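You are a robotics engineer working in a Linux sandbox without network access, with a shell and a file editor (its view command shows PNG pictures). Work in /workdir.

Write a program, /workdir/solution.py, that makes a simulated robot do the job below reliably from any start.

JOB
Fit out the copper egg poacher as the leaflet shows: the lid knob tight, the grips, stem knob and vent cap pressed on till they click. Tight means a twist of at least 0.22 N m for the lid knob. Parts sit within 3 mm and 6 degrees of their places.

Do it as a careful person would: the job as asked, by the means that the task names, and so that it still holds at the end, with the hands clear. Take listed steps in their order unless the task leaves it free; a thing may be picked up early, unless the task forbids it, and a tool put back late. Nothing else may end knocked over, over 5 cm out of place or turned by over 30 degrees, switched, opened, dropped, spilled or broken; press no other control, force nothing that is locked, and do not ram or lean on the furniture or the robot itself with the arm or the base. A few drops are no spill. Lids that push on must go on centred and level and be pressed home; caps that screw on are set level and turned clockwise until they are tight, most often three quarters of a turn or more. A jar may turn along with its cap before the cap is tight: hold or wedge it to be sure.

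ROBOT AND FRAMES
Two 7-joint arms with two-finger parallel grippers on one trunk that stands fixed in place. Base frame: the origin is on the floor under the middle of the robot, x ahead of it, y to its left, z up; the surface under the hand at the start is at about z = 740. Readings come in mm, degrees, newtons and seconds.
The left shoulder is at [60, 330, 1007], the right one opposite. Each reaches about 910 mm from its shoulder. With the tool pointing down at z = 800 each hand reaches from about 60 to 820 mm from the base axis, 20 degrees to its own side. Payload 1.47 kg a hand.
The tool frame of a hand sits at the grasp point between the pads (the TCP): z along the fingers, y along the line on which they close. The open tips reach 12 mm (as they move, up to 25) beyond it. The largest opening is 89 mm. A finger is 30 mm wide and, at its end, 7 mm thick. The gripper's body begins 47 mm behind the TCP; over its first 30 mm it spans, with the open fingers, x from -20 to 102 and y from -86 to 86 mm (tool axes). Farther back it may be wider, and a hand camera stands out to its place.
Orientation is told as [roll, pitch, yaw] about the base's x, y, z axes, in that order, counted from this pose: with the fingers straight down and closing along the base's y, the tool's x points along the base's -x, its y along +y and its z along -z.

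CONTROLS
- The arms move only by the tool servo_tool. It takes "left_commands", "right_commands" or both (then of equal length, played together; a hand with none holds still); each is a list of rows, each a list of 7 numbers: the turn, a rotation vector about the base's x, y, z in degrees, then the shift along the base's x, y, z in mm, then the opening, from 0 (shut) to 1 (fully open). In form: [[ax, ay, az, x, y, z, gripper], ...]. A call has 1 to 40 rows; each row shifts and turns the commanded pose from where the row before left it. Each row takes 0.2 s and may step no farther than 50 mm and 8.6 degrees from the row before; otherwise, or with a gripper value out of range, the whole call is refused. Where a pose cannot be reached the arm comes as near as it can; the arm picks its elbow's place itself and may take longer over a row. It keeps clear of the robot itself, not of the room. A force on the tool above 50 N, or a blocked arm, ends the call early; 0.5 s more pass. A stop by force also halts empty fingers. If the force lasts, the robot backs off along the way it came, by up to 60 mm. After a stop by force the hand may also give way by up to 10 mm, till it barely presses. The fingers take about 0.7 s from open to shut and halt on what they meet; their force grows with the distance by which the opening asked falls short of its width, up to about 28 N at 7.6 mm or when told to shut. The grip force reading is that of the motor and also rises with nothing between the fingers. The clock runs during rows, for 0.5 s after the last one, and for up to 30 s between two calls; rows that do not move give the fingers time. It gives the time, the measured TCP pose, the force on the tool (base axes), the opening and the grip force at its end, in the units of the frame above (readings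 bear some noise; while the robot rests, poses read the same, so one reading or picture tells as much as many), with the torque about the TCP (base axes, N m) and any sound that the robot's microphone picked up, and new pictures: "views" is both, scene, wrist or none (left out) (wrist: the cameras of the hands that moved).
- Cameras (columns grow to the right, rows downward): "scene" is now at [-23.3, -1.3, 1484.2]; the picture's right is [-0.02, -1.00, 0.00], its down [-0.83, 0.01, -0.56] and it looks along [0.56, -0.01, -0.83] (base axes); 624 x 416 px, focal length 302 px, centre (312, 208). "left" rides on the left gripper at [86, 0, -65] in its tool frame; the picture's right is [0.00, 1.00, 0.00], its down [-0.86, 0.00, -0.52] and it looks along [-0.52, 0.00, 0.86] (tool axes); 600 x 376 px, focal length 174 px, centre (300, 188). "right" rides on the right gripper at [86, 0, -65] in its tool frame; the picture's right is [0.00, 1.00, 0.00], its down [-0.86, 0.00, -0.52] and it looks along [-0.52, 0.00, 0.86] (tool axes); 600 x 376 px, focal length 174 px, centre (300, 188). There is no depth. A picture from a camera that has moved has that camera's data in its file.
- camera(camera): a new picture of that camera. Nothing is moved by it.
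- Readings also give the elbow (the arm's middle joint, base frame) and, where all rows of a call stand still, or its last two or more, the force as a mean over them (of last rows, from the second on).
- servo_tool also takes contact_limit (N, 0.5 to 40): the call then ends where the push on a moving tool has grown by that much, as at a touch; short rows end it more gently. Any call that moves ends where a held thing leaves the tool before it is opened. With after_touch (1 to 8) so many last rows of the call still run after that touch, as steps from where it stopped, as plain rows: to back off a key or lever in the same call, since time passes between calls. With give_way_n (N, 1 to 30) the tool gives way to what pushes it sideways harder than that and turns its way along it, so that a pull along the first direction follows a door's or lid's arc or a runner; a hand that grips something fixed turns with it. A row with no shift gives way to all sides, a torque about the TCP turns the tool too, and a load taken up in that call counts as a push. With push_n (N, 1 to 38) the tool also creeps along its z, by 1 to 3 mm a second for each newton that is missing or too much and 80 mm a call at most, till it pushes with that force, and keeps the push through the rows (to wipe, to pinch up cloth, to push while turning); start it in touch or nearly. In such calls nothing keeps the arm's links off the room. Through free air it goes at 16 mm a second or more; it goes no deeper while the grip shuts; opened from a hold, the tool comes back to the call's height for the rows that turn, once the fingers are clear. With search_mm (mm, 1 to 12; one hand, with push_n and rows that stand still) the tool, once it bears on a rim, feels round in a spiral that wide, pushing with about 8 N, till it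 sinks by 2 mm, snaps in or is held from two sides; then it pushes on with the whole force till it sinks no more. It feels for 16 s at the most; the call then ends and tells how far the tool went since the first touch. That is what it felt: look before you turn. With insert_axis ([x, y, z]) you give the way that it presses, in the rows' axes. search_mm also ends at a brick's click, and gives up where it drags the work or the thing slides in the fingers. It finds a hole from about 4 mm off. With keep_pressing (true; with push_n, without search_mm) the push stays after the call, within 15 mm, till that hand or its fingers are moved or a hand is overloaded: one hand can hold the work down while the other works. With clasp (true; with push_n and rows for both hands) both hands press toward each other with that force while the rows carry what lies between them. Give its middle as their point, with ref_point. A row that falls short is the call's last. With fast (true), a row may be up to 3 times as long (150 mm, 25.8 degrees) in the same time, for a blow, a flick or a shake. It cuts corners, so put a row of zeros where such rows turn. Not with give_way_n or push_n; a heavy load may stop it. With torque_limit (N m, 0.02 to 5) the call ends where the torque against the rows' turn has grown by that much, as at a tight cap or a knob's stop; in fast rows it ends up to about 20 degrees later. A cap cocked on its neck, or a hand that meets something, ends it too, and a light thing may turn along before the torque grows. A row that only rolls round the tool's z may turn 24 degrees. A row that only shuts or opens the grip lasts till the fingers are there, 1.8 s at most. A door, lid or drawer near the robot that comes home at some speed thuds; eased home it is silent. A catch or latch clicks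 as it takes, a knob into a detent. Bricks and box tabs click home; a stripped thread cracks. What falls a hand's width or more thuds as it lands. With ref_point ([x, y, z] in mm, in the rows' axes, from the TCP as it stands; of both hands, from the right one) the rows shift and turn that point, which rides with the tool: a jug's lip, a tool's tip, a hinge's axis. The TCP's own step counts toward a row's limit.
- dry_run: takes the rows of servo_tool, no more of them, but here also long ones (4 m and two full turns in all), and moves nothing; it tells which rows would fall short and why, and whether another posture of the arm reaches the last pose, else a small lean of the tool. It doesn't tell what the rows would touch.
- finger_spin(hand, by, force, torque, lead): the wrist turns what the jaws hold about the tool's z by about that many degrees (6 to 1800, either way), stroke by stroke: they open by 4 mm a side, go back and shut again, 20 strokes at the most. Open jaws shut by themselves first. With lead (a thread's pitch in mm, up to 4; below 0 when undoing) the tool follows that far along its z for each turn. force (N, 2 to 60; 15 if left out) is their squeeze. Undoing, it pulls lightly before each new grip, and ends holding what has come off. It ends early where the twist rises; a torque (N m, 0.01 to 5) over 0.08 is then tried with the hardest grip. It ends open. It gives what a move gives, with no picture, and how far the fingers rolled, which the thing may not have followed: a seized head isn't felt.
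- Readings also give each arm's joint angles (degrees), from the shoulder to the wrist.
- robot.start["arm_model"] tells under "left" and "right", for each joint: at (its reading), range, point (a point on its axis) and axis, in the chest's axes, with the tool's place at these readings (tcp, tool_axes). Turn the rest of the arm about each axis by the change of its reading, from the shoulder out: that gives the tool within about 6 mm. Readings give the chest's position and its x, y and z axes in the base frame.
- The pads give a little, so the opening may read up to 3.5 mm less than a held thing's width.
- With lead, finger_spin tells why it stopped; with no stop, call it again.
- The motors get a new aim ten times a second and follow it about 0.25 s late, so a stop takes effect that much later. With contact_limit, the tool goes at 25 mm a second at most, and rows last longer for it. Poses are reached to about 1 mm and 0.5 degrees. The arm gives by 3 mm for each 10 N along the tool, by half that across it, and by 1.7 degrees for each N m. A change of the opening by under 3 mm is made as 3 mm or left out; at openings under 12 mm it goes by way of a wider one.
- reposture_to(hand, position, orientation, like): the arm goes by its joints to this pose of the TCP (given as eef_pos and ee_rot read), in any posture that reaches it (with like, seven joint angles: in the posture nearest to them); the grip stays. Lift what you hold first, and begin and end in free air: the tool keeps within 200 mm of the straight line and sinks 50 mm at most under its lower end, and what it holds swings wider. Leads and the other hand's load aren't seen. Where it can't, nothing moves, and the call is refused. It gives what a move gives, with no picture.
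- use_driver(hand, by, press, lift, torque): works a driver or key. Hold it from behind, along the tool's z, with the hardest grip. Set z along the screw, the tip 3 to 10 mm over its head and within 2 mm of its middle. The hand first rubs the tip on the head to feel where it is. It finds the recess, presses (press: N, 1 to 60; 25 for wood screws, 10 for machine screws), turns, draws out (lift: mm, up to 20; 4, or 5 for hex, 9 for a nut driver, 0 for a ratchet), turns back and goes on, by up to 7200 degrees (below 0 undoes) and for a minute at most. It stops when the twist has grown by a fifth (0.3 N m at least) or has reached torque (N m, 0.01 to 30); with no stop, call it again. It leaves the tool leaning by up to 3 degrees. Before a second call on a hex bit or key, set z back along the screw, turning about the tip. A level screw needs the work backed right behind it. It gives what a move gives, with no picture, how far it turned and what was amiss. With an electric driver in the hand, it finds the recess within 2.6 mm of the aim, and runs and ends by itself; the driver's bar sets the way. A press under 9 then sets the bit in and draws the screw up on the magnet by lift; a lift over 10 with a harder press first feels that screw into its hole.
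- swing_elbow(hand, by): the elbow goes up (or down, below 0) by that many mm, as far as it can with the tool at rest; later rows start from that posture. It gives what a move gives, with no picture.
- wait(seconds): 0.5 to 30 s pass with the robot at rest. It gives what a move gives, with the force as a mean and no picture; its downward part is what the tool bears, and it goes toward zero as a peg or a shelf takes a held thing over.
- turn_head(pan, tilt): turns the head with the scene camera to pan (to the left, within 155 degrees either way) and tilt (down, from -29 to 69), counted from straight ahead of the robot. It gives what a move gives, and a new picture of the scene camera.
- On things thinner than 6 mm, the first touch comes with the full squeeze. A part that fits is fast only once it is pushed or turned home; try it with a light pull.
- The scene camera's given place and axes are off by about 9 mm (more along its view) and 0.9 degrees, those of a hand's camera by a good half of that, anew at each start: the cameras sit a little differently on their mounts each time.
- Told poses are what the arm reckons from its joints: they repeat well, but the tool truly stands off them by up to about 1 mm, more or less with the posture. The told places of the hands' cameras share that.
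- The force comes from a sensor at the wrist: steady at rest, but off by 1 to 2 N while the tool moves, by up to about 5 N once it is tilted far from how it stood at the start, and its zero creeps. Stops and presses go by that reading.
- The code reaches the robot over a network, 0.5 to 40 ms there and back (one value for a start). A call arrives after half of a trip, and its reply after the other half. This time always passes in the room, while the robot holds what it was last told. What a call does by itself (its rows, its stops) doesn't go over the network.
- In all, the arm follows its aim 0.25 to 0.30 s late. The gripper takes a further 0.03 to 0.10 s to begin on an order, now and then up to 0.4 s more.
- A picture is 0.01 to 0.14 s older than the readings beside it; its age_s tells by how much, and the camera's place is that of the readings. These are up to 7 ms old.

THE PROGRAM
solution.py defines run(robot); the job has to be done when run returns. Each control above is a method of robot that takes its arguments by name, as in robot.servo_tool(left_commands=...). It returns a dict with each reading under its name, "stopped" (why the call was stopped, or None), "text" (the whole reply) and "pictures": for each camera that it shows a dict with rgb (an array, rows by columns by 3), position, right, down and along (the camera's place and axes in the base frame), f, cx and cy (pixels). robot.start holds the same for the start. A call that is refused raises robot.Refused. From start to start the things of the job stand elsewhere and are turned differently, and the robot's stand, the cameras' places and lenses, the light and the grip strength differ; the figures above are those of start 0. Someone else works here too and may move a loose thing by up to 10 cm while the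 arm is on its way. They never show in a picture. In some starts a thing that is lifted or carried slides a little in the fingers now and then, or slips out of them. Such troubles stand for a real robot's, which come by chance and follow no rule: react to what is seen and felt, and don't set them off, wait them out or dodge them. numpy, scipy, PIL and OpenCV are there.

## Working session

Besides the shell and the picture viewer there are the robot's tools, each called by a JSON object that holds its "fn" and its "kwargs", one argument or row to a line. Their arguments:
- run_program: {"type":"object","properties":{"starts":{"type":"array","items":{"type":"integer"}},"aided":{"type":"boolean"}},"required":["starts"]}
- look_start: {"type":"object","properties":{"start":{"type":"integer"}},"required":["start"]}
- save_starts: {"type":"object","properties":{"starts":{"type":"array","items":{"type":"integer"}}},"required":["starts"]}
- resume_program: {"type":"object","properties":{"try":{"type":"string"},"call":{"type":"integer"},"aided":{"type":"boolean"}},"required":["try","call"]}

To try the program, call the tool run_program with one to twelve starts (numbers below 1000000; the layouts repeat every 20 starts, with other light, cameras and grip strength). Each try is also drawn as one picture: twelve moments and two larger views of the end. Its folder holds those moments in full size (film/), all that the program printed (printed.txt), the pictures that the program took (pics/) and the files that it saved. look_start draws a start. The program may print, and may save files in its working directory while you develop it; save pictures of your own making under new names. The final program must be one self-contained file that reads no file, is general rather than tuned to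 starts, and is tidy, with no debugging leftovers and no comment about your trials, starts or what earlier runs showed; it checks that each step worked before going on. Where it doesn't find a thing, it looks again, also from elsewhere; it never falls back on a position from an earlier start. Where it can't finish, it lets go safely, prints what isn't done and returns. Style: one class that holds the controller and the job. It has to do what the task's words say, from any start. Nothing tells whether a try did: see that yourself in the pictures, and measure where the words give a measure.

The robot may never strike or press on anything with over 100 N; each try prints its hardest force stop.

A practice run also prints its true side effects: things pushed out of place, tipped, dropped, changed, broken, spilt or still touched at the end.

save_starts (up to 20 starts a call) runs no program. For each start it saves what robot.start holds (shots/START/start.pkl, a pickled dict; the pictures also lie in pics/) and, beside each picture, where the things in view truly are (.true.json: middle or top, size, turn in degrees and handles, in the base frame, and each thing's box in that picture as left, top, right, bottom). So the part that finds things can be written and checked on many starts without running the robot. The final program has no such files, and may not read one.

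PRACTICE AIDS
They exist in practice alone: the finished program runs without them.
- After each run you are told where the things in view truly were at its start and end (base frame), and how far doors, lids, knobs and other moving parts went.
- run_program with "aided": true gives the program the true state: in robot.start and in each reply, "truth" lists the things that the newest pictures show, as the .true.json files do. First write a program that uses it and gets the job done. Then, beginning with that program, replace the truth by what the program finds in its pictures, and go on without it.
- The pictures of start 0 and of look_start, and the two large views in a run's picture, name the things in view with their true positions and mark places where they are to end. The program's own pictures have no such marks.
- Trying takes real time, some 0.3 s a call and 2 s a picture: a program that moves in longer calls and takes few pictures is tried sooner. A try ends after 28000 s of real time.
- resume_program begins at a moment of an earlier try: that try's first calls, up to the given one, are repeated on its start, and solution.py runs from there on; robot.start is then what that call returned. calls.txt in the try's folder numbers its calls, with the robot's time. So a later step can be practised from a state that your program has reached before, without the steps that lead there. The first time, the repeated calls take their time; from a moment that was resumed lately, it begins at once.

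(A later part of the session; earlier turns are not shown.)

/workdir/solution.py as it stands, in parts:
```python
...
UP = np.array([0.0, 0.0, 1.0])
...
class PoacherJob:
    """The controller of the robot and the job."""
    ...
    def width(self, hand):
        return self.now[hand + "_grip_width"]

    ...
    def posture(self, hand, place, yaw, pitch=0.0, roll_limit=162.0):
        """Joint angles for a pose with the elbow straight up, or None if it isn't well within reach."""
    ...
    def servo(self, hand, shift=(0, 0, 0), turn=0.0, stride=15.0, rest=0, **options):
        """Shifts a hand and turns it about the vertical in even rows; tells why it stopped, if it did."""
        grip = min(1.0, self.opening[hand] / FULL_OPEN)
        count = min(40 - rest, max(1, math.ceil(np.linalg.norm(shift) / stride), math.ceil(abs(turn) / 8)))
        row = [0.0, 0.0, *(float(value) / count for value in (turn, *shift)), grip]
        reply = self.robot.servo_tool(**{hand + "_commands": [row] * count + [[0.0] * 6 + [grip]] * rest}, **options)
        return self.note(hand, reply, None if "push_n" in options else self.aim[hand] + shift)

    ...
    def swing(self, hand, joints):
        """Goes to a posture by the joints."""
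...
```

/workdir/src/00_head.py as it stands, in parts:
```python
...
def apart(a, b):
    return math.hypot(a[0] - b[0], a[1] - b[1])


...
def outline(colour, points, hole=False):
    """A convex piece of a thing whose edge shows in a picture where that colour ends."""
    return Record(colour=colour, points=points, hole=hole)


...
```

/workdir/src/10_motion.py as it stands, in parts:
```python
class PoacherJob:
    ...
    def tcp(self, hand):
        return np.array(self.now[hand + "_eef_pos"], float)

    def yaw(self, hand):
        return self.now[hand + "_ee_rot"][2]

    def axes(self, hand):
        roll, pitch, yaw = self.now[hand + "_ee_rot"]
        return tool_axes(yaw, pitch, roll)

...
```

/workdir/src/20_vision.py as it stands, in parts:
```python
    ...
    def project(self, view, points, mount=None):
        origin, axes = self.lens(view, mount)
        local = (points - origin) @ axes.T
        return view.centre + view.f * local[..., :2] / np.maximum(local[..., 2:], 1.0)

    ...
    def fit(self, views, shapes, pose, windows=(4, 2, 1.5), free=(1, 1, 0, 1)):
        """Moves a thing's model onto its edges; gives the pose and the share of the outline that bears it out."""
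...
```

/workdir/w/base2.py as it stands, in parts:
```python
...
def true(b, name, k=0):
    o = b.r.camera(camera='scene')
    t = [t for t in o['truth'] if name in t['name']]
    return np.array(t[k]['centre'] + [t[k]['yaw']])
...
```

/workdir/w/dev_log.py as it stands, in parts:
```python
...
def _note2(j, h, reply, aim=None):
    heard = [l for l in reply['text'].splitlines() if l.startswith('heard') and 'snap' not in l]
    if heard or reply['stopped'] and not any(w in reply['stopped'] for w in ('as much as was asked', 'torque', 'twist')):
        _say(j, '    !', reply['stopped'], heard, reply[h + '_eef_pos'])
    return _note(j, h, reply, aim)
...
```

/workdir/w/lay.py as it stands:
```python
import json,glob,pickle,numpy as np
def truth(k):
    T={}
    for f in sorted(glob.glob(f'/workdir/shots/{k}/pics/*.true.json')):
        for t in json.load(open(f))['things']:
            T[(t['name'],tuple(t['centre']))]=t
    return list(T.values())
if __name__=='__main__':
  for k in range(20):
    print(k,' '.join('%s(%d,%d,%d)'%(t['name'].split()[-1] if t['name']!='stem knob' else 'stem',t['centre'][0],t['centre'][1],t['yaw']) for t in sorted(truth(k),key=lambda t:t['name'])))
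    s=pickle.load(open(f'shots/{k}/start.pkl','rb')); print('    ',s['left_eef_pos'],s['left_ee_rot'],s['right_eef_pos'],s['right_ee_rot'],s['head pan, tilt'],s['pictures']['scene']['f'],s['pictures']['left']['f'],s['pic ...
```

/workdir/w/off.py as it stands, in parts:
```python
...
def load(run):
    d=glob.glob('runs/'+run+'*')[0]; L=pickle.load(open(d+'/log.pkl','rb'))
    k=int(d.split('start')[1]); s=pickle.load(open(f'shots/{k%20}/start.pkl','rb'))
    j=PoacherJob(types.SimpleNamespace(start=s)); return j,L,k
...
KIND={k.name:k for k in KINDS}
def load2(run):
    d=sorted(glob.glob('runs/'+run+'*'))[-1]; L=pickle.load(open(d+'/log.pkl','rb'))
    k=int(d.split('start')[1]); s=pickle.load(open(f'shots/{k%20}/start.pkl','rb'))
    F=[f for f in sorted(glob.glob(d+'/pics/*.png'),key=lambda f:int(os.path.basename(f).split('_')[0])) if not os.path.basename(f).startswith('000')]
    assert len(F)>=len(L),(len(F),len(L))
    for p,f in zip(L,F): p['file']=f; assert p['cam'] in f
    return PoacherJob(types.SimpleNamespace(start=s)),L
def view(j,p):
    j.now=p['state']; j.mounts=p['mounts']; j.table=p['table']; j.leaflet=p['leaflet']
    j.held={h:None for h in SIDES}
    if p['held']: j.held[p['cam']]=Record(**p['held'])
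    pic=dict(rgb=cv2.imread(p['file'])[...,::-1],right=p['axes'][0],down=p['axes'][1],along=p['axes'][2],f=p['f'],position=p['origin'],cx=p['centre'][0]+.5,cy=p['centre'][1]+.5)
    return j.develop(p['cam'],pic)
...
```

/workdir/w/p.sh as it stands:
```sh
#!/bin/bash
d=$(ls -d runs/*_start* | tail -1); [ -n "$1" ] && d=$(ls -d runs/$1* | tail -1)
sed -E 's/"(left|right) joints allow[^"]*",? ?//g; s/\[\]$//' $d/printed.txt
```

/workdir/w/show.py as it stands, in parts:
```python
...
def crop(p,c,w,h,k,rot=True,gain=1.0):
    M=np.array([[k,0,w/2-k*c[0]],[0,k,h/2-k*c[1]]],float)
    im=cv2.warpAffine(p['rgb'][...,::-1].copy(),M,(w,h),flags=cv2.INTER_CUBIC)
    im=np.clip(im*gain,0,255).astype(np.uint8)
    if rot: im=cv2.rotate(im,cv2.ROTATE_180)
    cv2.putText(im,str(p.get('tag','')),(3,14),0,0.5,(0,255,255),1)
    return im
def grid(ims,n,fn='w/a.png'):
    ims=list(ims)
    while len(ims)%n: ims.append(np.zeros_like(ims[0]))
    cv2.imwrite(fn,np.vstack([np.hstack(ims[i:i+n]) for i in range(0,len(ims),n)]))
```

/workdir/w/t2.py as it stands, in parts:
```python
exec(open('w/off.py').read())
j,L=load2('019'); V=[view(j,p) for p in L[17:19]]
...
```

View /workdir/start0/pics/000_scene.png

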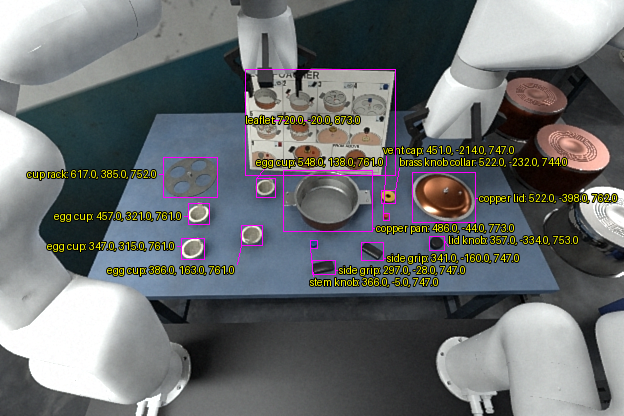

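```bash
cd /workdir; export OMP_NUM_THREADS=1 OPENBLAS_NUM_THREADS=1; cat w/show.py; w/p.sh 020 | cut -c1-220; cat > w/t.py <<'E'
exec(open('w/off.py').read())
j,L=load2('020')
ims=[];seen={}
for i,p in enumerate(L):
    if p['held']:
        k=p['held']['kind']; seen[k]=seen.get(k,0)+1
        if seen[k]>1: continue
        v=view(j,p); h=p['cam']
        c=j.project(v,j.tcp(h)+j.axes(h)@[0,0,25])
        big=k in('rack','lid')
        a=crop(dict(rgb=v.rgb.astype(np.uint8),tag=''),c,400,330,1.2 if big else 3,rot=False,gain=1.3)
        a=cv2.rotate(a,cv2.ROTATE_180); cv2.putText(a,'%d %s'%(i,k),(3,14),0,0.5,(0,255,255),1); ims.append(a)
grid(ims,4)
E
python3 w/t.py
```

```text
import pickle,cv2,numpy as np,sys
def load(run): return pickle.load(open(f'runs/{run}/log.pkl','rb'))
def proj(p,X):
    d=np.asarray(X,float)-np.array(p['position']); z=d@np.array(p['along'])
    return np.stack([p['cx']+p['f']*(d@np.array(p['right']))/z, p['cy']+p['f']*(d@np.array(p['down']))/z],-1)
def crop(p,c,w,h,k,rot=True,gain=1.0):
    M=np.array([[k,0,w/2-k*c[0]],[0,k,h/2-k*c[1]]],float)
    im=cv2.warpAffine(p['rgb'][...,::-1].copy(),M,(w,h),flags=cv2.INTER_CUBIC)
    im=np.clip(im*gain,0,255).astype(np.uint8)
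    if rot: im=cv2.rotate(im,cv2.ROTATE_180)
    cv2.putText(im,str(p.get('tag','')),(3,14),0,0.5,(0,255,255),1)
    return im
def grid(ims,n,fn='w/a.png'):
    ims=list(ims)
    while len(ims)%n: ims.append(np.zeros_like(ims[0]))
    cv2.imwrite(fn,np.vstack([np.hstack(ims[i:i+n]) for i in range(0,len(ims),n)]))
   52 #15 survey rack(621,296,16) egg(353,175,348) side(373,49,45) egg(462,243,48) stem(475,550,0) egg(403,348,147) side(346,-51,12) collar(385,-199,-4) egg(594,485,208) pan(514,31,90) vent(309,-210,-1) lid(567,-257,290)
   76 #17 took side grip right [344.94 -52.7  740.    12.94] yaw 13 pitch 0 off [ 0.08 -0.   24.4 ] w 56.4
   83 #18     slid [ 1.32 -0.69  1.  ] tilt 0
   88 #19     slid [-0.83  0.09  4.7 ] tilt 0
   88 #19   poacher [514.79  31.92 740.    89.9 ] d [ 0.86  1.15  0.   -0.55] 0.41
   89 #19     ! stopped in row 3 (right hand): the force on the tool changed by as much as was asked; the commanded pose now lies on the row's line, as far along as the tool got [] [514.4, -78.8, 830.7]
   91 #19     ! stopped in row 5 (right hand): the force on the tool changed by as much as was asked; the commanded pose now lies on the row's line, as far along as the tool got [] [514.8, -80.7, 829.6]
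   94 #19     ! stopped in row 3 (right hand): the force on the tool changed by as much as was asked; the commanded pose now lies on the row's line, as far along as the tool got [] [514.5, -78.1, 830.9]
   97 #19     ! stopped in row 4 (right hand): the force on the tool changed by as much as was asked; the commanded pose now lies on the row's line, as far along as the tool got [] [516.1, -78.9, 830.7]
  100 #19     ! stopped in row 4 (right hand): the force on the tool changed by as much as was asked; the commanded pose now lies on the row's line, as far along as the tool got [] [513.8, -78.9, 831.0]
  103 #19     ! stopped in row 5 (right hand): the force on the tool changed by as much as was asked; the commanded pose now lies on the row's line, as far along as the tool got [] [515.2, -80.4, 829.8]
  106 #19     ! stopped in row 4 (right hand): the force on the tool changed by as much as was asked; the commanded pose now lies on the row's line, as far along as the tool got [] [513.9, -78.1, 830.7]
  109 #19     ! stopped in row 4 (right hand): the force on the tool changed by as much as was asked; the commanded pose now lies on the row's line, as far along as the tool got [] [515.5, -78.3, 830.9]
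  112 #19     ! stopped in row 5 (right hand): the force on the tool changed by as much as was asked; the commanded pose now lies on the row's line, as far along as the tool got [] [514.1, -80.7, 829.4]
  115 #19     ! stopped in row 12 (right hand): the force on the tool changed by as much as was asked; the commanded pose now lies on the row's line, as far along as the tool got [] [515.0, -80.8, 823.9]
  120 #19     ! stopped in row 5 (right hand): the force on the tool changed by as much as was asked; the commanded pose now lies on the row's line, as far along as the tool got [] [515.2, -77.4, 830.9]
  123 #19     ! stopped in row 4 (right hand): the force on the tool changed by as much as was asked; the commanded pose now lies on the row's line, as far along as the tool got [] [516.5, -78.8, 830.9]
  126 #19     ! stopped in row 3 (right hand): the force on the tool changed by as much as was asked; the commanded pose now lies on the row's line, as far along as the tool got [] [513.2, -78.8, 830.9]
  128 #19     ! stopped in row 5 (right hand): the force on the tool changed by as much as was asked; the commanded pose now lies on the row's line, as far along as the tool got [] [515.7, -80.4, 830.1]
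  131 #19     ! stopped in row 4 (right hand): the force on the tool changed by as much as was asked; the commanded pose now lies on the row's line, as far along as the tool got [] [513.3, -77.4, 830.9]
  134 #19     ! stopped in row 3 (right hand): the force on the tool changed by as much as was asked; the commanded pose now lies on the row's line, as far along as the tool got [] [516.4, -78.3, 830.6]
  137 #19     ! stopped in row 5 (right hand): the force on the tool changed by as much as was asked; the commanded pose now lies on the row's line, as far along as the tool got [] [514.1, -80.4, 829.8]
setback: the side grip doesn't go in
  144 #19     ! stopped in row 19 (right hand): the force on the tool changed by as much as was asked; the commanded pose now lies on the row's line, as far along as the tool got [] [350.4, -54.6, 768.5]
  150 #19 set down [350.   -55.   740.    12.94]
  160 #21   poacher [514.39  30.75 740.    89.86] d [-0.4  -1.17  0.   -0.04] 0.71
  181 #23 took side grip right [349.94 -55.14 740.    13.12] yaw 13 pitch 0 off [ 0.16 -0.   24.6 ] w 56.1
  189 #24     slid [ 0.94 -0.04  2.2 ] tilt 0
  194 #25     slid [-0.91  0.46  1.7 ] tilt 0
  194 #25   poacher [514.69  30.63 740.    89.83] d [ 0.3  -0.13  0.   -0.03] 0.44
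  194 #25     ! stopped in row 15 (right hand): the force on the tool changed by as much as was asked; the commanded pose now lies on the row's line, as far along as the tool got [] [514.8, -80.0, 822.0]
  200 #25     ! stopped in row 14 (right hand): the force on the tool changed by as much as was asked; the commanded pose now lies on the row's line, as far along as the tool got [] [514.6, -81.1, 821.9]
  205 #25     ! stopped in row 8 (right hand): the force on the tool changed by as much as was asked; the commanded pose now lies on the row's line, as far along as the tool got [] [514.5, -80.4, 827.4]
  208 #25     ! stopped in row 8 (right hand): the force on the tool changed by as much as was asked; the commanded pose now lies on the row's line, as far along as the tool got [] [514.8, -80.7, 827.3]
  212 #25     ! stopped in row 13 (right hand): the force on the tool changed by as much as was asked; the commanded pose now lies on the row's line, as far along as the tool got [] [513.8, -80.7, 821.8]
  217 #25     ! stopped in row 8 (right hand): the force on the tool changed by as much as was asked; the commanded pose now lies on the row's line, as far along as the tool got [] [514.5, -81.1, 827.3]
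  220 #25     ! stopped in row 8 (right hand): the force on the tool changed by as much as was asked; the commanded pose now lies on the row's line, as far along as the tool got [] [514.2, -80.4, 827.5]
  224 #25     ! stopped in row 8 (right hand): the force on the tool changed by as much as was asked; the commanded pose now lies on the row's line, as far along as the tool got [] [514.9, -80.1, 827.8]
  228 #25     ! stopped in row 15 (right hand): the force on the tool changed by as much as was asked; the commanded pose now lies on the row's line, as far along as the tool got [] [514.0, -80.8, 821.9]
  233 #25     ! stopped in row 6 (right hand): the force on the tool changed by as much as was asked; the commanded pose now lies on the row's line, as far along as the tool got [] [514.3, -82.3, 828.6]
  236 #25     ! stopped in row 7 (right hand): the force on the tool changed by as much as was asked; the commanded pose now lies on the row's line, as far along as the tool got [] [514.3, -78.8, 828.6]
  240 #25     ! stopped in row 7 (right hand): the force on the tool changed by as much as was asked; the commanded pose now lies on the row's line, as far along as the tool got [] [516.4, -80.6, 828.6]
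  243 #25     ! stopped in row 15 (right hand): the force on the tool changed by as much as was asked; the commanded pose now lies on the row's line, as far along as the tool got [] [512.8, -80.4, 822.0]
  248 #25     ! stopped in row 7 (right hand): the force on the tool changed by as much as was asked; the commanded pose now lies on the row's line, as far along as the tool got [] [516.1, -81.6, 828.8]
  252 #25     ! stopped in row 5 (right hand): the force on the tool changed by as much as was asked; the commanded pose now lies on the row's line, as far along as the tool got [] [513.2, -79.4, 828.6]
  255 #25     ! stopped in row 7 (right hand): the force on the tool changed by as much as was asked; the commanded pose now lies on the row's line, as far along as the tool got [] [516.0, -78.8, 828.6]
  258 #25     ! stopped in row 13 (right hand): the force on the tool changed by as much as was asked; the commanded pose now lies on the row's line, as far along as the tool got [] [513.0, -81.4, 821.9]
setback: the side grip doesn't go in
  267 #25     ! stopped in row 20 (right hand): the force on the tool changed by as much as was asked; the commanded pose now lies on the row's line, as far along as the tool got [] [350.5, -54.9, 766.4]
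  273 #25 set down [350.   -55.   740.    13.12]
  283 #27   poacher [514.11  30.39 740.    89.37] d [-0.58 -0.24  0.   -0.47] 0.66
  304 #29 took side grip right [350.39 -55.26 740.    12.48] yaw 12 pitch 0 off [-0.43  0.   24.2 ] w 56.1
  317 #31     slid [-0.92  0.27  3.  ] tilt 0
  317 #31   poacher [514.27  30.42 740.    89.29] d [ 0.16  0.02  0.   -0.08] 0.47
  318 #31     ! stopped in row 7 (right hand): the force on the tool changed by as much as was asked; the commanded pose now lies on the row's line, as far along as the tool got [] [512.8, -80.4, 828.2]
  321 #31     ! stopped in row 12 (right hand): the force on the tool changed by as much as was asked; the commanded pose now lies on the row's line, as far along as the tool got [] [513.2, -81.0, 822.4]
  326 #31     ! stopped in row 6 (right hand): the force on the tool changed by as much as was asked; the commanded pose now lies on the row's line, as far along as the tool got [] [512.9, -80.2, 828.3]
  329 #31     ! stopped in row 7 (right hand): the force on the tool changed by as much as was asked; the commanded pose now lies on the row's line, as far along as the tool got [] [513.5, -80.4, 828.1]
  333 #31     ! stopped in row 7 (right hand): the force on the tool changed by as much as was asked; the commanded pose now lies on the row's line, as far along as the tool got [] [512.1, -80.5, 827.7]
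  336 #31     ! stopped in row 5 (right hand): the force on the tool changed by as much as was asked; the commanded pose now lies on the row's line, as far along as the tool got [] [513.3, -80.5, 828.1]
  339 #31     ! stopped in row 5 (right hand): the force on the tool changed by as much as was asked; the commanded pose now lies on the row's line, as far along as the tool got [] [512.1, -79.2, 829.2]
  342 #31     ! stopped in row 7 (right hand): the force on the tool changed by as much as was asked; the commanded pose now lies on the row's line, as far along as the tool got [] [513.4, -80.0, 828.7]
  346 #31     ! stopped in row 11 (right hand): the force on the tool changed by as much as was asked; the commanded pose now lies on the row's line, as far along as the tool got [] [512.3, -80.8, 822.5]
  350 #31     ! stopped in row 11 (right hand): the force on the tool changed by as much as was asked; the commanded pose now lies on the row's line, as far along as the tool got [] [512.7, -81.4, 822.6]
  354 #31     ! stopped in row 6 (right hand): the force on the tool changed by as much as was asked; the commanded pose now lies on the row's line, as far along as the tool got [] [513.1, -78.1, 829.4]
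  358 #31     ! stopped in row 4 (right hand): the force on the tool changed by as much as was asked; the commanded pose now lies on the row's line, as far along as the tool got [] [514.7, -80.2, 829.2]
  361 #31     ! stopped in row 13 (right hand): the force on the tool changed by as much as was asked; the commanded pose now lies on the row's line, as far along as the tool got [] [511.6, -80.4, 822.4]
  366 #31     ! stopped in row 4 (right hand): the force on the tool changed by as much as was asked; the commanded pose now lies on the row's line, as far along as the tool got [] [514.1, -81.4, 829.2]
  369 #31     ! stopped in row 6 (right hand): the force on the tool changed by as much as was asked; the commanded pose now lies on the row's line, as far along as the tool got [] [511.4, -79.0, 829.2]
  372 #31     ! stopped in row 4 (right hand): the force on the tool changed by as much as was asked; the commanded pose now lies on the row's line, as far along as the tool got [] [514.2, -78.8, 829.2]
  375 #31     ! stopped in row 14 (right hand): the force on the tool changed by as much as was asked; the commanded pose now lies on the row's line, as far along as the tool got [] [511.9, -81.2, 822.5]
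setback: the side grip doesn't go in
  383 #31     ! stopped in row 20 (right hand): the force on the tool changed by as much as was asked; the commanded pose now lies on the row's line, as far along as the tool got [] [349.6, -55.0, 767.0]
  390 #31 set down [350.   -55.   740.    12.48]
  400 #33   poacher [513.95  30.38 740.    88.79] d [-0.32 -0.03  0.   -0.5 ] 0.62
  421 #35 took side grip right [350.22 -55.03 740.    12.29] yaw 12 pitch 0 off [-0.13  0.   24.4 ] w 56.1
  429 #36     slid [1.7  0.17 0.81] tilt 0
  433 #37   poacher [513.89  30.26 740.    88.66] d [-0.06 -0.12  0.   -0.14] 0.40
  434 #37     ! stopped in row 15 (right hand): the force on the tool changed by as much as was asked; the commanded pose now lies on the row's line, as far along as the tool got [] [511.6, -80.9, 820.0]
  438 #37   in [ 0.31 -0.32  1.6 ] F [ 0.6 -0.2  0.5]
  443 #37   pressed True [512.7 -81.  818.7] y-91.5 F[-5.7 -4.8 18.7] T0.11 w56.1
  455 #39   poacher [513.97  30.36 740.    89.34] d [0.09 0.1  0.   0.68] 0.56
  455 #39   sits side grip [-110.87   -0.05   53.65   -0.85] 0.65
setback: the left hand missed the side grip
  484 #43   poacher [513.65  30.72 740.    89.25] d [-0.32  0.36  0.   -0.09] 0.71
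  509 #45 took side grip right [394.29 120.02 740.    42.02] yaw 312 pitch 0 off [ 0.01 -0.   28.  ] w 27.9
  517 #45 set down [335.    65.   740.    42.02]
  539 #47 took side grip left [335.61  64.79 740.    41.65] yaw 42 pitch 0 off [ 0.05 -0.   24.1 ] w 56.1
  549 #49   poacher [513.2   31.83 740.    89.19] d [-0.45  1.11  0.   -0.06] 0.45
  550 #49     ! stopped in row 15 (left hand): the force on the tool changed by as much as was asked; the commanded pose now lies on the row's line, as far along as the tool got [] [515.0, 142.9, 819.5]
  554 #49   in [0.23 0.03 1.4 ] F [-0.1 -0.2  0.2]
  558 #49   pressed True [516.  142.8 818.1] y89.3 F[-4.8  2.1 16.1] T-0.05 w56.1
  570 #51   poacher [512.38  31.51 740.    88.26] d [-0.82 -0.33  0.   -0.93] 0.63
  570 #51   sits side grip [111.08   0.08  53.95   0.74] 0.65
< truncated lines 111-213 >
...y as much as was asked; the commanded pose now lies on the row's line, as far along as the tool got [] [528.6, 8.3, 858.5]
 1269 #115     ! stopped in row 8 (right hand): the force on the tool changed by as much as was asked; the commanded pose now lies on the row's line, as far along as the tool got [] [527.5, 9.4, 858.5]
 1273 #115     ! stopped in row 6 (right hand): the force on the tool changed by as much as was asked; the commanded pose now lies on the row's line, as far along as the tool got [] [528.6, 9.7, 859.1]
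 1276 #115     ! stopped in row 11 (right hand): the force on the tool changed by as much as was asked; the commanded pose now lies on the row's line, as far along as the tool got [] [527.3, 8.4, 853.0]
 1281 #115     ! stopped in row 8 (right hand): the force on the tool changed by as much as was asked; the commanded pose now lies on the row's line, as far along as the tool got [] [527.8, 8.0, 857.7]
 1284 #115     ! stopped in row 7 (right hand): the force on the tool changed by as much as was asked; the commanded pose now lies on the row's line, as far along as the tool got [] [527.9, 10.7, 859.6]
 1288 #115     ! stopped in row 7 (right hand): the force on the tool changed by as much as was asked; the commanded pose now lies on the row's line, as far along as the tool got [] [530.1, 9.2, 859.8]
 1291 #115     ! stopped in row 13 (right hand): the force on the tool changed by as much as was asked; the commanded pose now lies on the row's line, as far along as the tool got [] [526.0, 8.5, 853.1]
 1296 #115     ! stopped in row 7 (right hand): the force on the tool changed by as much as was asked; the commanded pose now lies on the row's line, as far along as the tool got [] [529.5, 8.2, 859.6]
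 1300 #115     ! stopped in row 7 (right hand): the force on the tool changed by as much as was asked; the commanded pose now lies on the row's line, as far along as the tool got [] [526.6, 9.5, 858.7]
 1303 #115     ! stopped in row 7 (right hand): the force on the tool changed by as much as was asked; the commanded pose now lies on the row's line, as far along as the tool got [] [529.6, 10.9, 859.9]
 1307 #115     ! stopped in row 12 (right hand): the force on the tool changed by as much as was asked; the commanded pose now lies on the row's line, as far along as the tool got [] [526.5, 7.6, 853.0]
setback: the vent cap doesn't go in
 1313 #115     ! stopped in row 22 (right hand): the force on the tool changed by as much as was asked; the commanded pose now lies on the row's line, as far along as the tool got [] [319.8, -204.9, 767.0]
 1320 #115 set down [ 320.   -205.    740.    697.66]
 1329 #117   poacher [521.26  49.05 800.   277.62] d [-1.31 -1.73  0.    0.37] 0.96
 1349 #119 took vent cap right [ 319.35 -205.4   740.    697.66] yaw 210 pitch 0 off [-0.1  0.  27.1] w 14.9
 1354 #120     slid [ 1.57 -0.76  0.9 ] tilt 0
 1361 #121   poacher [521.57  49.37 800.   276.82] d [ 0.3   0.32  0.   -0.79] 0.72
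 1362 #121     ! stopped in row 13 (right hand): the force on the tool changed by as much as was asked; the commanded pose now lies on the row's line, as far along as the tool got [] [526.8, 7.6, 853.0]
 1366 #121     ! stopped in row 14 (right hand): the force on the tool changed by as much as was asked; the commanded pose now lies on the row's line, as far along as the tool got [] [526.6, 7.0, 853.0]
 1372 #121     ! stopped in row 8 (right hand): the force on the tool changed by as much as was asked; the commanded pose now lies on the row's line, as far along as the tool got [] [526.7, 8.5, 858.4]
 1375 #121     ! stopped in row 7 (right hand): the force on the tool changed by as much as was asked; the commanded pose now lies on the row's line, as far along as the tool got [] [527.6, 7.7, 858.6]
 1379 #121     ! stopped in row 12 (right hand): the force on the tool changed by as much as was asked; the commanded pose now lies on the row's line, as far along as the tool got [] [525.9, 7.5, 853.1]
 1383 #121     ! stopped in row 8 (right hand): the force on the tool changed by as much as was asked; the commanded pose now lies on the row's line, as far along as the tool got [] [526.9, 7.3, 858.1]
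 1387 #121     ! stopped in row 7 (right hand): the force on the tool changed by as much as was asked; the commanded pose now lies on the row's line, as far along as the tool got [] [525.9, 8.1, 858.4]
 1390 #121     ! stopped in row 7 (right hand): the force on the tool changed by as much as was asked; the commanded pose now lies on the row's line, as far along as the tool got [] [526.6, 8.6, 858.8]
 1394 #121     ! stopped in row 13 (right hand): the force on the tool changed by as much as was asked; the commanded pose now lies on the row's line, as far along as the tool got [] [526.0, 7.2, 853.1]
 1399 #121     ! stopped in row 8 (right hand): the force on the tool changed by as much as was asked; the commanded pose now lies on the row's line, as far along as the tool got [] [526.6, 6.8, 858.2]
 1402 #121     ! stopped in row 7 (right hand): the force on the tool changed by as much as was asked; the commanded pose now lies on the row's line, as far along as the tool got [] [526.3, 9.5, 859.6]
 1406 #121     ! stopped in row 7 (right hand): the force on the tool changed by as much as was asked; the commanded pose now lies on the row's line, as far along as the tool got [] [528.6, 8.1, 859.7]
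 1409 #121     ! stopped in row 14 (right hand): the force on the tool changed by as much as was asked; the commanded pose now lies on the row's line, as far along as the tool got [] [525.1, 7.5, 852.9]
 1414 #121     ! stopped in row 7 (right hand): the force on the tool changed by as much as was asked; the commanded pose now lies on the row's line, as far along as the tool got [] [527.8, 7.3, 859.5]
 1418 #121     ! stopped in row 7 (right hand): the force on the tool changed by as much as was asked; the commanded pose now lies on the row's line, as far along as the tool got [] [525.6, 8.1, 858.4]
 1421 #121     ! stopped in row 6 (right hand): the force on the tool changed by as much as was asked; the commanded pose now lies on the row's line, as far along as the tool got [] [527.8, 9.6, 859.8]
 1425 #121     ! stopped in row 13 (right hand): the force on the tool changed by as much as was asked; the commanded pose now lies on the row's line, as far along as the tool got [] [525.4, 7.0, 853.0]
setback: the vent cap doesn't go in
 1432 #121     ! stopped in row 22 (right hand): the force on the tool changed by as much as was asked; the commanded pose now lies on the row's line, as far along as the tool got [] [320.2, -204.7, 766.8]
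 1439 #121 set down [ 320.   -205.    740.   1057.86]
 1448 #123   poacher [520.48  48.66 800.   277.1 ] d [-1.09 -0.71  0.    0.28] 0.96
 1470 #125 took vent cap right [ 320.36 -204.98  740.   1057.86] yaw 210 pitch 0 off [-0.1  0.  27.1] w 14.9
 1476 #126     slid [ 0.88 -0.71  1.6 ] tilt 1
 1482 #127   poacher [520.61  49.11 800.   276.56] d [ 0.13  0.45  0.   -0.54] 0.82
 1483 #127     ! stopped in row 12 (right hand): the force on the tool changed by as much as was asked; the commanded pose now lies on the row's line, as far along as the tool got [] [525.5, 7.6, 853.4]
 1488 #127     ! stopped in row 13 (right hand): the force on the tool changed by as much as was asked; the commanded pose now lies on the row's line, as far along as the tool got [] [525.3, 6.9, 853.6]
 1492 #127     ! stopped in row 8 (right hand): the force on the tool changed by as much as was asked; the commanded pose now lies on the row's line, as far along as the tool got [] [525.4, 8.0, 858.5]
 1496 #127     ! stopped in row 7 (right hand): the force on the tool changed by as much as was asked; the commanded pose now lies on the row's line, as far along as the tool got [] [525.9, 7.4, 858.4]
 1500 #127     ! stopped in row 14 (right hand): the force on the tool changed by as much as was asked; the commanded pose now lies on the row's line, as far along as the tool got [] [524.7, 7.3, 853.4]
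 1504 #127     ! stopped in row 7 (right hand): the force on the tool changed by as much as was asked; the commanded pose now lies on the row's line, as far along as the tool got [] [525.7, 7.2, 858.6]
 1508 #127     ! stopped in row 12 (right hand): the force on the tool changed by as much as was asked; the commanded pose now lies on the row's line, as far along as the tool got [] [524.7, 7.8, 853.3]
 1513 #127     ! stopped in row 7 (right hand): the force on the tool changed by as much as was asked; the commanded pose now lies on the row's line, as far along as the tool got [] [526.0, 8.4, 859.0]
 1516 #127     ! stopped in row 11 (right hand): the force on the tool changed by as much as was asked; the commanded pose now lies on the row's line, as far along as the tool got [] [524.8, 7.1, 853.4]
 1521 #127     ! stopped in row 8 (right hand): the force on the tool changed by as much as was asked; the commanded pose now lies on the row's line, as far along as the tool got [] [525.2, 6.5, 857.9]
 1524 #127     ! stopped in row 7 (right hand): the force on the tool changed by as much as was asked; the commanded pose now lies on the row's line, as far along as the tool got [] [525.1, 9.8, 859.9]
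 1528 #127     ! stopped in row 6 (right hand): the force on the tool changed by as much as was asked; the commanded pose now lies on the row's line, as far along as the tool got [] [527.4, 8.0, 859.8]
 1531 #127     ! stopped in row 8 (right hand): the force on the tool changed by as much as was asked; the commanded pose now lies on the row's line, as far along as the tool got [] [524.3, 7.0, 857.5]
 1535 #127     ! stopped in row 7 (right hand): the force on the tool changed by as much as was asked; the commanded pose now lies on the row's line, as far along as the tool got [] [527.0, 6.8, 859.9]
 1538 #127     ! stopped in row 8 (right hand): the force on the tool changed by as much as was asked; the commanded pose now lies on the row's line, as far along as the tool got [] [524.3, 7.8, 858.8]
 1542 #127     ! stopped in row 7 (right hand): the force on the tool changed by as much as was asked; the commanded pose now lies on the row's line, as far along as the tool got [] [526.6, 9.0, 860.0]
 1545 #127     ! stopped in row 12 (right hand): the force on the tool changed by as much as was asked; the commanded pose now lies on the row's line, as far along as the tool got [] [524.4, 6.5, 853.3]
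setback: the vent cap doesn't go in
 1553 #127     ! stopped in row 22 (right hand): the force on the tool changed by as much as was asked; the commanded pose now lies on the row's line, as far along as the tool got [] [320.5, -204.9, 767.1]
 1560 #127 set down [ 320.   -205.    740.   1417.66]
 1570 #129   poacher [520.63  48.2  800.   275.49] d [ 0.03 -0.91  0.   -1.07] 0.97
 1590 #131 took vent cap right [ 320.83 -204.89  740.   1417.66] yaw 210 pitch 0 off [ 0.33  0.   27.  ] w 14.9
 1596 #132     slid [ 1.38 -0.04  1.1 ] tilt 1
 1602 #133   poacher [521.15  48.88 800.   275.49] d [0.51 0.68 0.   0.  ] 0.77
 1603 #133     ! stopped in row 13 (right hand): the force on the tool changed by as much as was asked; the commanded pose now lies on the row's line, as far along as the tool got [] [525.5, 7.1, 852.9]
 1608 #133     ! stopped in row 14 (right hand): the force on the tool changed by as much as was asked; the commanded pose now lies on the row's line, as far along as the tool got [] [525.0, 6.4, 853.0]
 1613 #133     ! stopped in row 8 (right hand): the force on the tool changed by as much as was asked; the commanded pose now lies on the row's line, as far along as the tool got [] [525.2, 7.7, 858.4]
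 1616 #133     ! stopped in row 7 (right hand): the force on the tool changed by as much as was asked; the commanded pose now lies on the row's line, as far along as the tool got [] [526.0, 6.9, 858.5]
 1620 #133     ! stopped in row 11 (right hand): the force on the tool changed by as much as was asked; the commanded pose now lies on the row's line, as far along as the tool got [] [524.6, 6.9, 853.0]
 1624 #133     ! stopped in row 13 (right hand): the force on the tool changed by as much as was asked; the commanded pose now lies on the row's line, as far along as the tool got [] [525.6, 6.6, 852.9]
 1629 #133     ! stopped in row 13 (right hand): the force on the tool changed by as much as was asked; the commanded pose now lies on the row's line, as far along as the tool got [] [524.7, 7.0, 852.9]
 1634 #133     ! stopped in row 7 (right hand): the force on the tool changed by as much as was asked; the commanded pose now lies on the row's line, as far along as the tool got [] [525.8, 7.2, 858.3]
 1638 #133     ! stopped in row 13 (right hand): the force on the tool changed by as much as was asked; the commanded pose now lies on the row's line, as far along as the tool got [] [524.9, 6.4, 853.0]
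 1642 #133     ! stopped in row 9 (right hand): the force on the tool changed by as much as was asked; the commanded pose now lies on the row's line, as far along as the tool got [] [524.9, 6.2, 857.4]
 1646 #133     ! stopped in row 7 (right hand): the force on the tool changed by as much as was asked; the commanded pose now lies on the row's line, as far along as the tool got [] [525.3, 8.0, 858.8]
 1650 #133     ! stopped in row 7 (right hand): the force on the tool changed by as much as was asked; the commanded pose now lies on the row's line, as far along as the tool got [] [526.5, 7.0, 858.7]
 1653 #133     ! stopped in row 9 (right hand): the force on the tool changed by as much as was asked; the commanded pose now lies on the row's line, as far along as the tool got [] [524.3, 6.6, 857.4]
 1657 #133     ! stopped in row 7 (right hand): the force on the tool changed by as much as was asked; the commanded pose now lies on the row's line, as far along as the tool got [] [526.3, 6.1, 859.0]
 1661 #133     ! stopped in row 8 (right hand): the force on the tool changed by as much as was asked; the commanded pose now lies on the row's line, as far along as the tool got [] [524.1, 7.1, 857.8]
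 1664 #133     ! stopped in row 6 (right hand): the force on the tool changed by as much as was asked; the commanded pose now lies on the row's line, as far along as the tool got [] [526.5, 8.6, 859.8]
 1668 #133     ! stopped in row 12 (right hand): the force on the tool changed by as much as was asked; the commanded pose now lies on the row's line, as far along as the tool got [] [524.5, 6.3, 852.9]
setback: the vent cap doesn't go in
Traceback (most recent call last):
  File "solution.py", line 1253, in fit_part
    self.lower_in(hand, task, seat, yaw)
    ~~~~~~~~~~~~~^^^^^^^^^^^^^^^^^^^^^^^
  File "solution.py", line 1324, in g
    r = f(self, *a, **k); after(self, r, *a, **k); return r
  File "solution.py", line 1187, in lower_in
    raise RuntimeError(f"the {task.kind.name} doesn't go in")
RuntimeError: the vent cap doesn't go in

cpu 76
```

View /workdir/w/a.png

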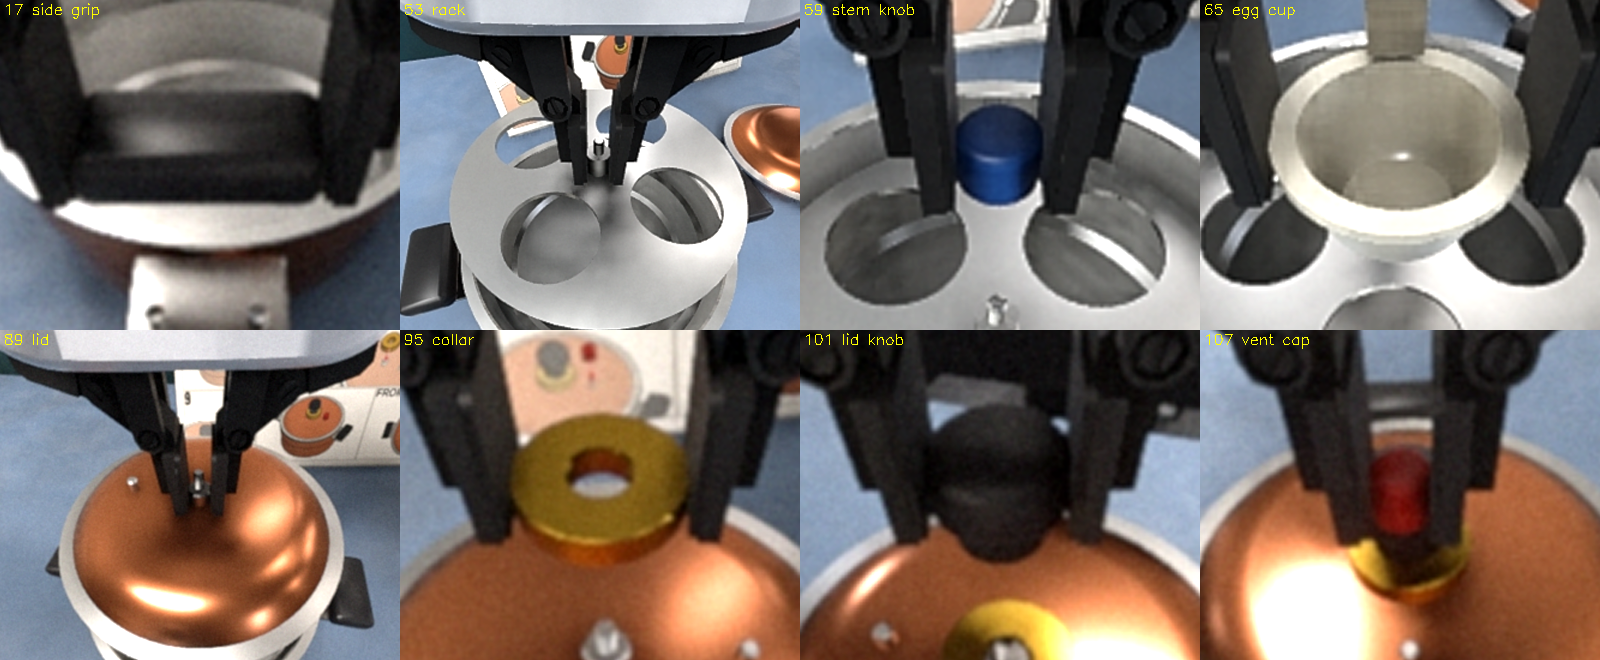

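```bash
cd /workdir; export OMP_NUM_THREADS=1 OPENBLAS_NUM_THREADS=1; sed -i "s/('as much as was asked', 'torque', 'twist')/('as much as was asked', 'by as much', 'torque', 'twist')/" w/dev_log.py; cat > w/t.py <<'E'
exec(open('w/off.py').read())
import copy
for run in ('019','020'):
  j,L=load2(run)
  for i,p in enumerate(L[:111]):
    if p['held']:
        k=KIND[p['held']['kind']]; v=view(j,p); h=p['cam']; ld=j.held[h]
        v.open=v.fingers
        pose=np.r_[j.tcp(h)+j.axes(h)@ld.offset, j.yaw(h)+ld.turn]
        c=[t for t in p['truth'] if k.name in t['name'] and apart(t['centre'],pose)<15 and abs(t['foot_top_z'][0]-pose[2])<15]
        tr=c[-1]['foot_top_z'][0]-pose[2] if c else np.nan
        sh=k.body+k.marks
        a,sa=j.fit([v],sh,pose,(5,3,2,1.5),(0,0,1,0))
        b,sb=j.fit([v],[outline(None,s.points,s.hole) for s in sh],pose,(5,3,2,1.5),(0,0,1,0))
        print(run,i,k.name,'true %.1f  colour %.1f (%.2f)  edge %.1f (%.2f)'%(tr,a[2]-pose[2],sa,b[2]-pose[2],sb))
E
python3 w/t.py
```

```text
019 17 side grip true 0.2  colour 0.5 (0.49)  edge 0.4 (0.93)
019 18 side grip true -1.9  colour -1.5 (0.72)  edge -1.5 (0.84)
020 17 side grip true -1.0  colour -1.7 (0.59)  edge -1.7 (0.91)
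020 18 side grip true -4.7  colour -4.9 (0.79)  edge -4.9 (0.97)
020 23 side grip true -2.2  colour -2.8 (0.66)  edge -2.7 (0.97)
020 24 side grip true -1.7  colour -2.3 (0.80)  edge -2.3 (0.97)
020 29 side grip true 0.0  colour -1.1 (0.63)  edge -1.1 (0.94)
020 30 side grip true -3.0  colour -3.6 (0.81)  edge -3.6 (0.96)
020 35 side grip true -0.8  colour -1.4 (0.62)  edge -1.4 (0.92)
020 36 side grip true -0.7  colour -1.3 (0.77)  edge -1.4 (0.93)
020 47 side grip true -0.1  colour -1.2 (0.61)  edge -1.1 (0.97)
020 48 side grip true -0.2  colour 0.2 (0.88)  edge 0.2 (0.95)
020 53 rack true -1.0  colour 0.9 (0.09)  edge 0.1 (0.46)
020 54 rack true -1.1  colour -2.1 (0.13)  edge -1.8 (0.58)
020 59 stem knob true 0.1  colour -0.8 (0.91)  edge 0.4 (0.74)
020 60 stem knob true 0.5  colour -0.6 (0.46)  edge 2.2 (0.45)
020 65 egg cup true -0.4  colour -1.7 (0.10)  edge -0.0 (0.67)
020 66 egg cup true -0.2  colour 0.6 (0.18)  edge -0.8 (0.50)
020 71 egg cup true 0.1  colour -0.2 (0.38)  edge 0.4 (0.73)
020 72 egg cup true -0.0  colour -0.5 (0.14)  edge 0.3 (0.73)
020 77 egg cup true 0.1  colour 0.6 (0.40)  edge -3.8 (0.41)
020 78 egg cup true -0.0  colour 0.2 (0.11)  edge -3.5 (0.44)
020 83 egg cup true -0.2  colour -1.0 (0.17)  edge -0.7 (0.46)
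020 84 egg cup true 0.2  colour 0.3 (0.32)  edge -2.7 (0.35)
020 89 lid true -1.2  colour -1.6 (0.34)  edge -2.2 (0.48)
020 90 lid true -0.7  colour -1.7 (0.39)  edge -2.0 (0.52)
020 95 collar true -0.6  colour -1.5 (0.84)  edge -1.5 (0.95)
020 96 collar true -0.6  colour -1.6 (0.75)  edge -1.5 (0.94)
020 101 lid knob true -1.1  colour -3.1 (0.78)  edge -3.1 (0.86)
020 102 lid knob true -1.3  colour -3.0 (0.97)  edge -3.0 (0.97)
020 107 vent cap true -0.7  colour -2.2 (0.50)  edge -2.7 (0.80)
020 108 vent cap true -1.3  colour -3.0 (0.90)  edge -2.9 (0.95)
```

```bash
cd /workdir; sed -n 38,62p runs/020_start17/calls.txt | cut -c1-200; sed -n 38,70p runs/019_start0/calls.txt | cut -c1-200; python3 - <<'E'
import pickle
L=pickle.load(open('runs/020_start17/log.pkl','rb')) if 0 else None
import json,glob
t=json.load(open(glob.glob('shots/17/pics/*scene*.true.json')[0]))
print(json.dumps([x for x in (t if isinstance(t,list) else t['things']) if 'grip' in x['name']][0]))
E
```

```text
38 66.6 s camera
39 67.9 s reposture_to
40 73.2 s servo_tool
41 74.7 s servo_tool
42 75.7 s servo_tool
43 82.1 s reposture_to
44 83.4 s reposture_to
45 83.4 s camera
46 87.8 s reposture_to
47 87.8 s camera
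48 88.8 s reposture_to
49 89.9 s servo_tool
50 90.6 s servo_tool
51 91.4 s reposture_to
52 93.0 s servo_tool
53 93.7 s servo_tool
54 94.5 s reposture_to
55 95.7 s servo_tool
56 96.5 s servo_tool
57 97.3 s reposture_to
58 98.6 s servo_tool
59 99.4 s servo_tool
60 100.2 s reposture_to
61 101.6 s servo_tool
62 102.3 s servo_tool
38 70.0 s camera
39 71.4 s reposture_to
40 76.8 s servo_tool
41 78.3 s servo_tool
42 79.2 s servo_tool
43 80.7 s reposture_to
44 86.4 s reposture_to
45 86.4 s camera
46 90.8 s reposture_to
47 90.8 s camera
48 93.0 s reposture_to
{"name": "side grip", "centre": [372.0, 48.0, 747.0], "size": [28.0, 56.0, 15.0], "yaw": -135.0, "tilt": 0, "foot_top_z": [740.0, 755.0], "box": [293, 231, 309, 246]}
```

```bash
cd /workdir; cat > w/dev_x.py <<'E'


np.set_printoptions(suppress=True, precision=2, linewidth=200)
def run(robot):
    j = PoacherJob(robot); h = 'right'; j.opening[h] = 0.0
    def say(tag):
        o = robot.camera(camera=h); T = [t for t in o['truth'] if 'grip' in t['name'] and apart(t['centre'], j.tcp(h)) < 30]
        s = ' '.join('%s tilt %s' % ((np.r_[t['centre'][:2], t['foot_top_z'][0]] - j.tcp(h)) @ j.axes(h), t['tilt']) for t in T)
        print('%.0f' % j.now['t'], tag, s, j.width(h), j.now[h + '_grasp_force'])
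    say('start')
    for k in range(3):
        j.now = robot.wait(seconds=8); say('wait')
    y = j.yaw(h); p = j.tcp(h)
    for k in range(2):
        j.servo(h, 100 * UP, stride=20); say('up'); j.servo(h, -100 * UP, stride=20); say('down')
    p = p + 50 * UP
    for k in range(2):
        j.swing(h, j.posture(h, p + 100 * UP, y)); say('swing up'); j.swing(h, j.posture(h, p, y)); say('swing down')
    for k in range(2):
        j.servo(h, turn=-170); say('servo turn'); j.servo(h, turn=170); say('servo back')
    for k in range(3):
        j.swing(h, j.posture(h, p, y - 170)); say('spin'); j.swing(h, j.posture(h, p, y)); say('spin back')
E
cat src/[0-9]*.py w/dev_x.py > solution.py
```

```text
(no output)
```

{"fn": "resume_program", "kwargs": {
  "try": "020_start17",
  "call": 42,
  "aided": true
}}

```text
start 17: the program ran to its end; ended at 154 s after 43 calls; force stops 0; side effects: none; picture: runs/022_start17/film.png
truly, at the start (base frame, mm): copper pan middle [515.0, 30.0, 773.0], turned -90.0 degrees; cup rack middle [621.0, 296.0, 752.0], turned -74.0 degrees; egg cup middle [353.0, 174.0, 761.0], turned -16.0 degrees; egg cup middle [403.0, 347.0, 761.0], turned 148.0 degrees; egg cup middle [595.0, 485.0, 761.0], turned -154.0 degrees; egg cup middle [463.0, 243.0, 761.0], turned 51.0 degrees; copper lid middle [568.0, -258.0, 762.0], turned -70.0 degrees; brass knob collar middle [385.0, -199.0, 744.0], turned 84.0 degrees; side grip middle [372.0, 48.0, 747.0], turned -135.0 degrees; side grip middle [345.0, -53.0, 747.0], turned -168.0 degrees; stem knob middle [475.0, 550.0, 747.0], turned 166.0 degrees; lid knob middle [351.0, -326.0, 753.0], turned -142.0 degrees; vent cap middle [308.0, -210.0, 747.0], turned -12.0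 degrees
truly, at the end (base frame, mm): copper pan middle [515.0, 30.0, 773.0], turned -90.0 degrees; cup rack middle [621.0, 296.0, 752.0], turned -74.0 degrees; egg cup middle [353.0, 174.0, 761.0], turned -16.0 degrees; egg cup middle [403.0, 347.0, 761.0], turned 148.0 degrees; egg cup middle [595.0, 485.0, 761.0], turned -154.0 degrees; egg cup middle [463.0, 243.0, 761.0], turned 51.0 degrees; copper lid middle [568.0, -258.0, 762.0], turned -70.0 degrees; brass knob collar middle [385.0, -199.0, 744.0], turned 84.0 degrees; side grip middle [372.0, 48.0, 747.0], turned -135.0 degrees; side grip middle [345.0, -52.0, 747.0], turned 178.0 degrees; stem knob middle [475.0, 550.0, 747.0], turned 166.0 degrees; lid knob middle [351.0, -326.0, 753.0], turned -142.0 degrees; vent cap middle [308.0, -210.0, 747.0], turned -12.0 degrees
76 start [ 0.59 -0.83 24.5 ] tilt 0 56.4 25.6
84 wait [ 0.87 -0.98 24.3 ] tilt 0 56.1 25.2
93 wait [ 0.87 -0.98 24.3 ] tilt 0 56.1 25.7
101 wait [ 0.87 -0.98 24.3 ] tilt 0 56.1 25.7
103 up [ 0.21 -1.24 24.7 ] tilt 0 56.1 25.2
104 down [ 0.65 -0.93 24.6 ] tilt 0 56.1 25.4
106 up [-0.25 -1.23 24.2 ] tilt 0 56.1 25.2
108 down [ 0.16 -1.45 24.5 ] tilt 0 56.1 25.8
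109 swing up [ 0.52 -0.35 24.7 ] tilt 0 56.1 25.8
110 swing down [ 0.48 -1.07 24.4 ] tilt 0 56.1 25.4
111 swing up [-0.17 -0.91 24.  ] tilt 0 56.1 25.4
112 swing down [ 0.05 -1.16 24.7 ] tilt 0 56.1 25.1
114 servo turn [  0.24   0.41 104.3 ] tilt 0 45.6 0.1
119 servo back [ -0.14  -0.03 104.1 ] tilt 0 0.0 21.2
124 servo turn [  0.97  -0.13 103.8 ] tilt 0 0.0 20.8
129 servo back [ -1.03  -0.14 104.2 ] tilt 0 0.0 20.9
134 spin [  0.26  -0.69 104.6 ] tilt 0 0.0 21.5
138 spin back [ -0.03   0.47 104.5 ] tilt 0 0.0 21.0
142 spin [  0.33  -1.05 104.4 ] tilt 0 0.0 21.0
146 spin back [ -0.41   0.75 104.5 ] tilt 0 0.0 21.2
150 spin [ -0.12  -0.83 104.5 ] tilt 0 0.0 20.9
154 spin back [ -0.25   0.85 104.5 ] tilt 0 0.0 20.6
```

```bash
cd /workdir; python3 - <<'E'
s=open('w/dev_x.py').read()
s=s[:s.index("    say('start')")]+'''    y = j.yaw(h); p = j.tcp(h)
    for k in range(3):
        j.servo(h, turn=-24); say('servo turn')
    j.servo(h, turn=-98); say('servo turn'); j.servo(h, turn=170); say('servo back')
    for k in range(3):
        j.swing(h, j.posture(h, p, y - 170)); say('spin'); j.swing(h, j.posture(h, p, y)); say('spin back')
    for k in range(3):
        j.swing(h, j.posture(h, p + [100, -100, 100], y)); say('out'); j.swing(h, j.posture(h, p, y)); say('back')
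'''
open('w/dev_x.py','w').write(s)
E
cat src/[0-9]*.py w/dev_x.py > solution.py
```

```text
(no output)
```

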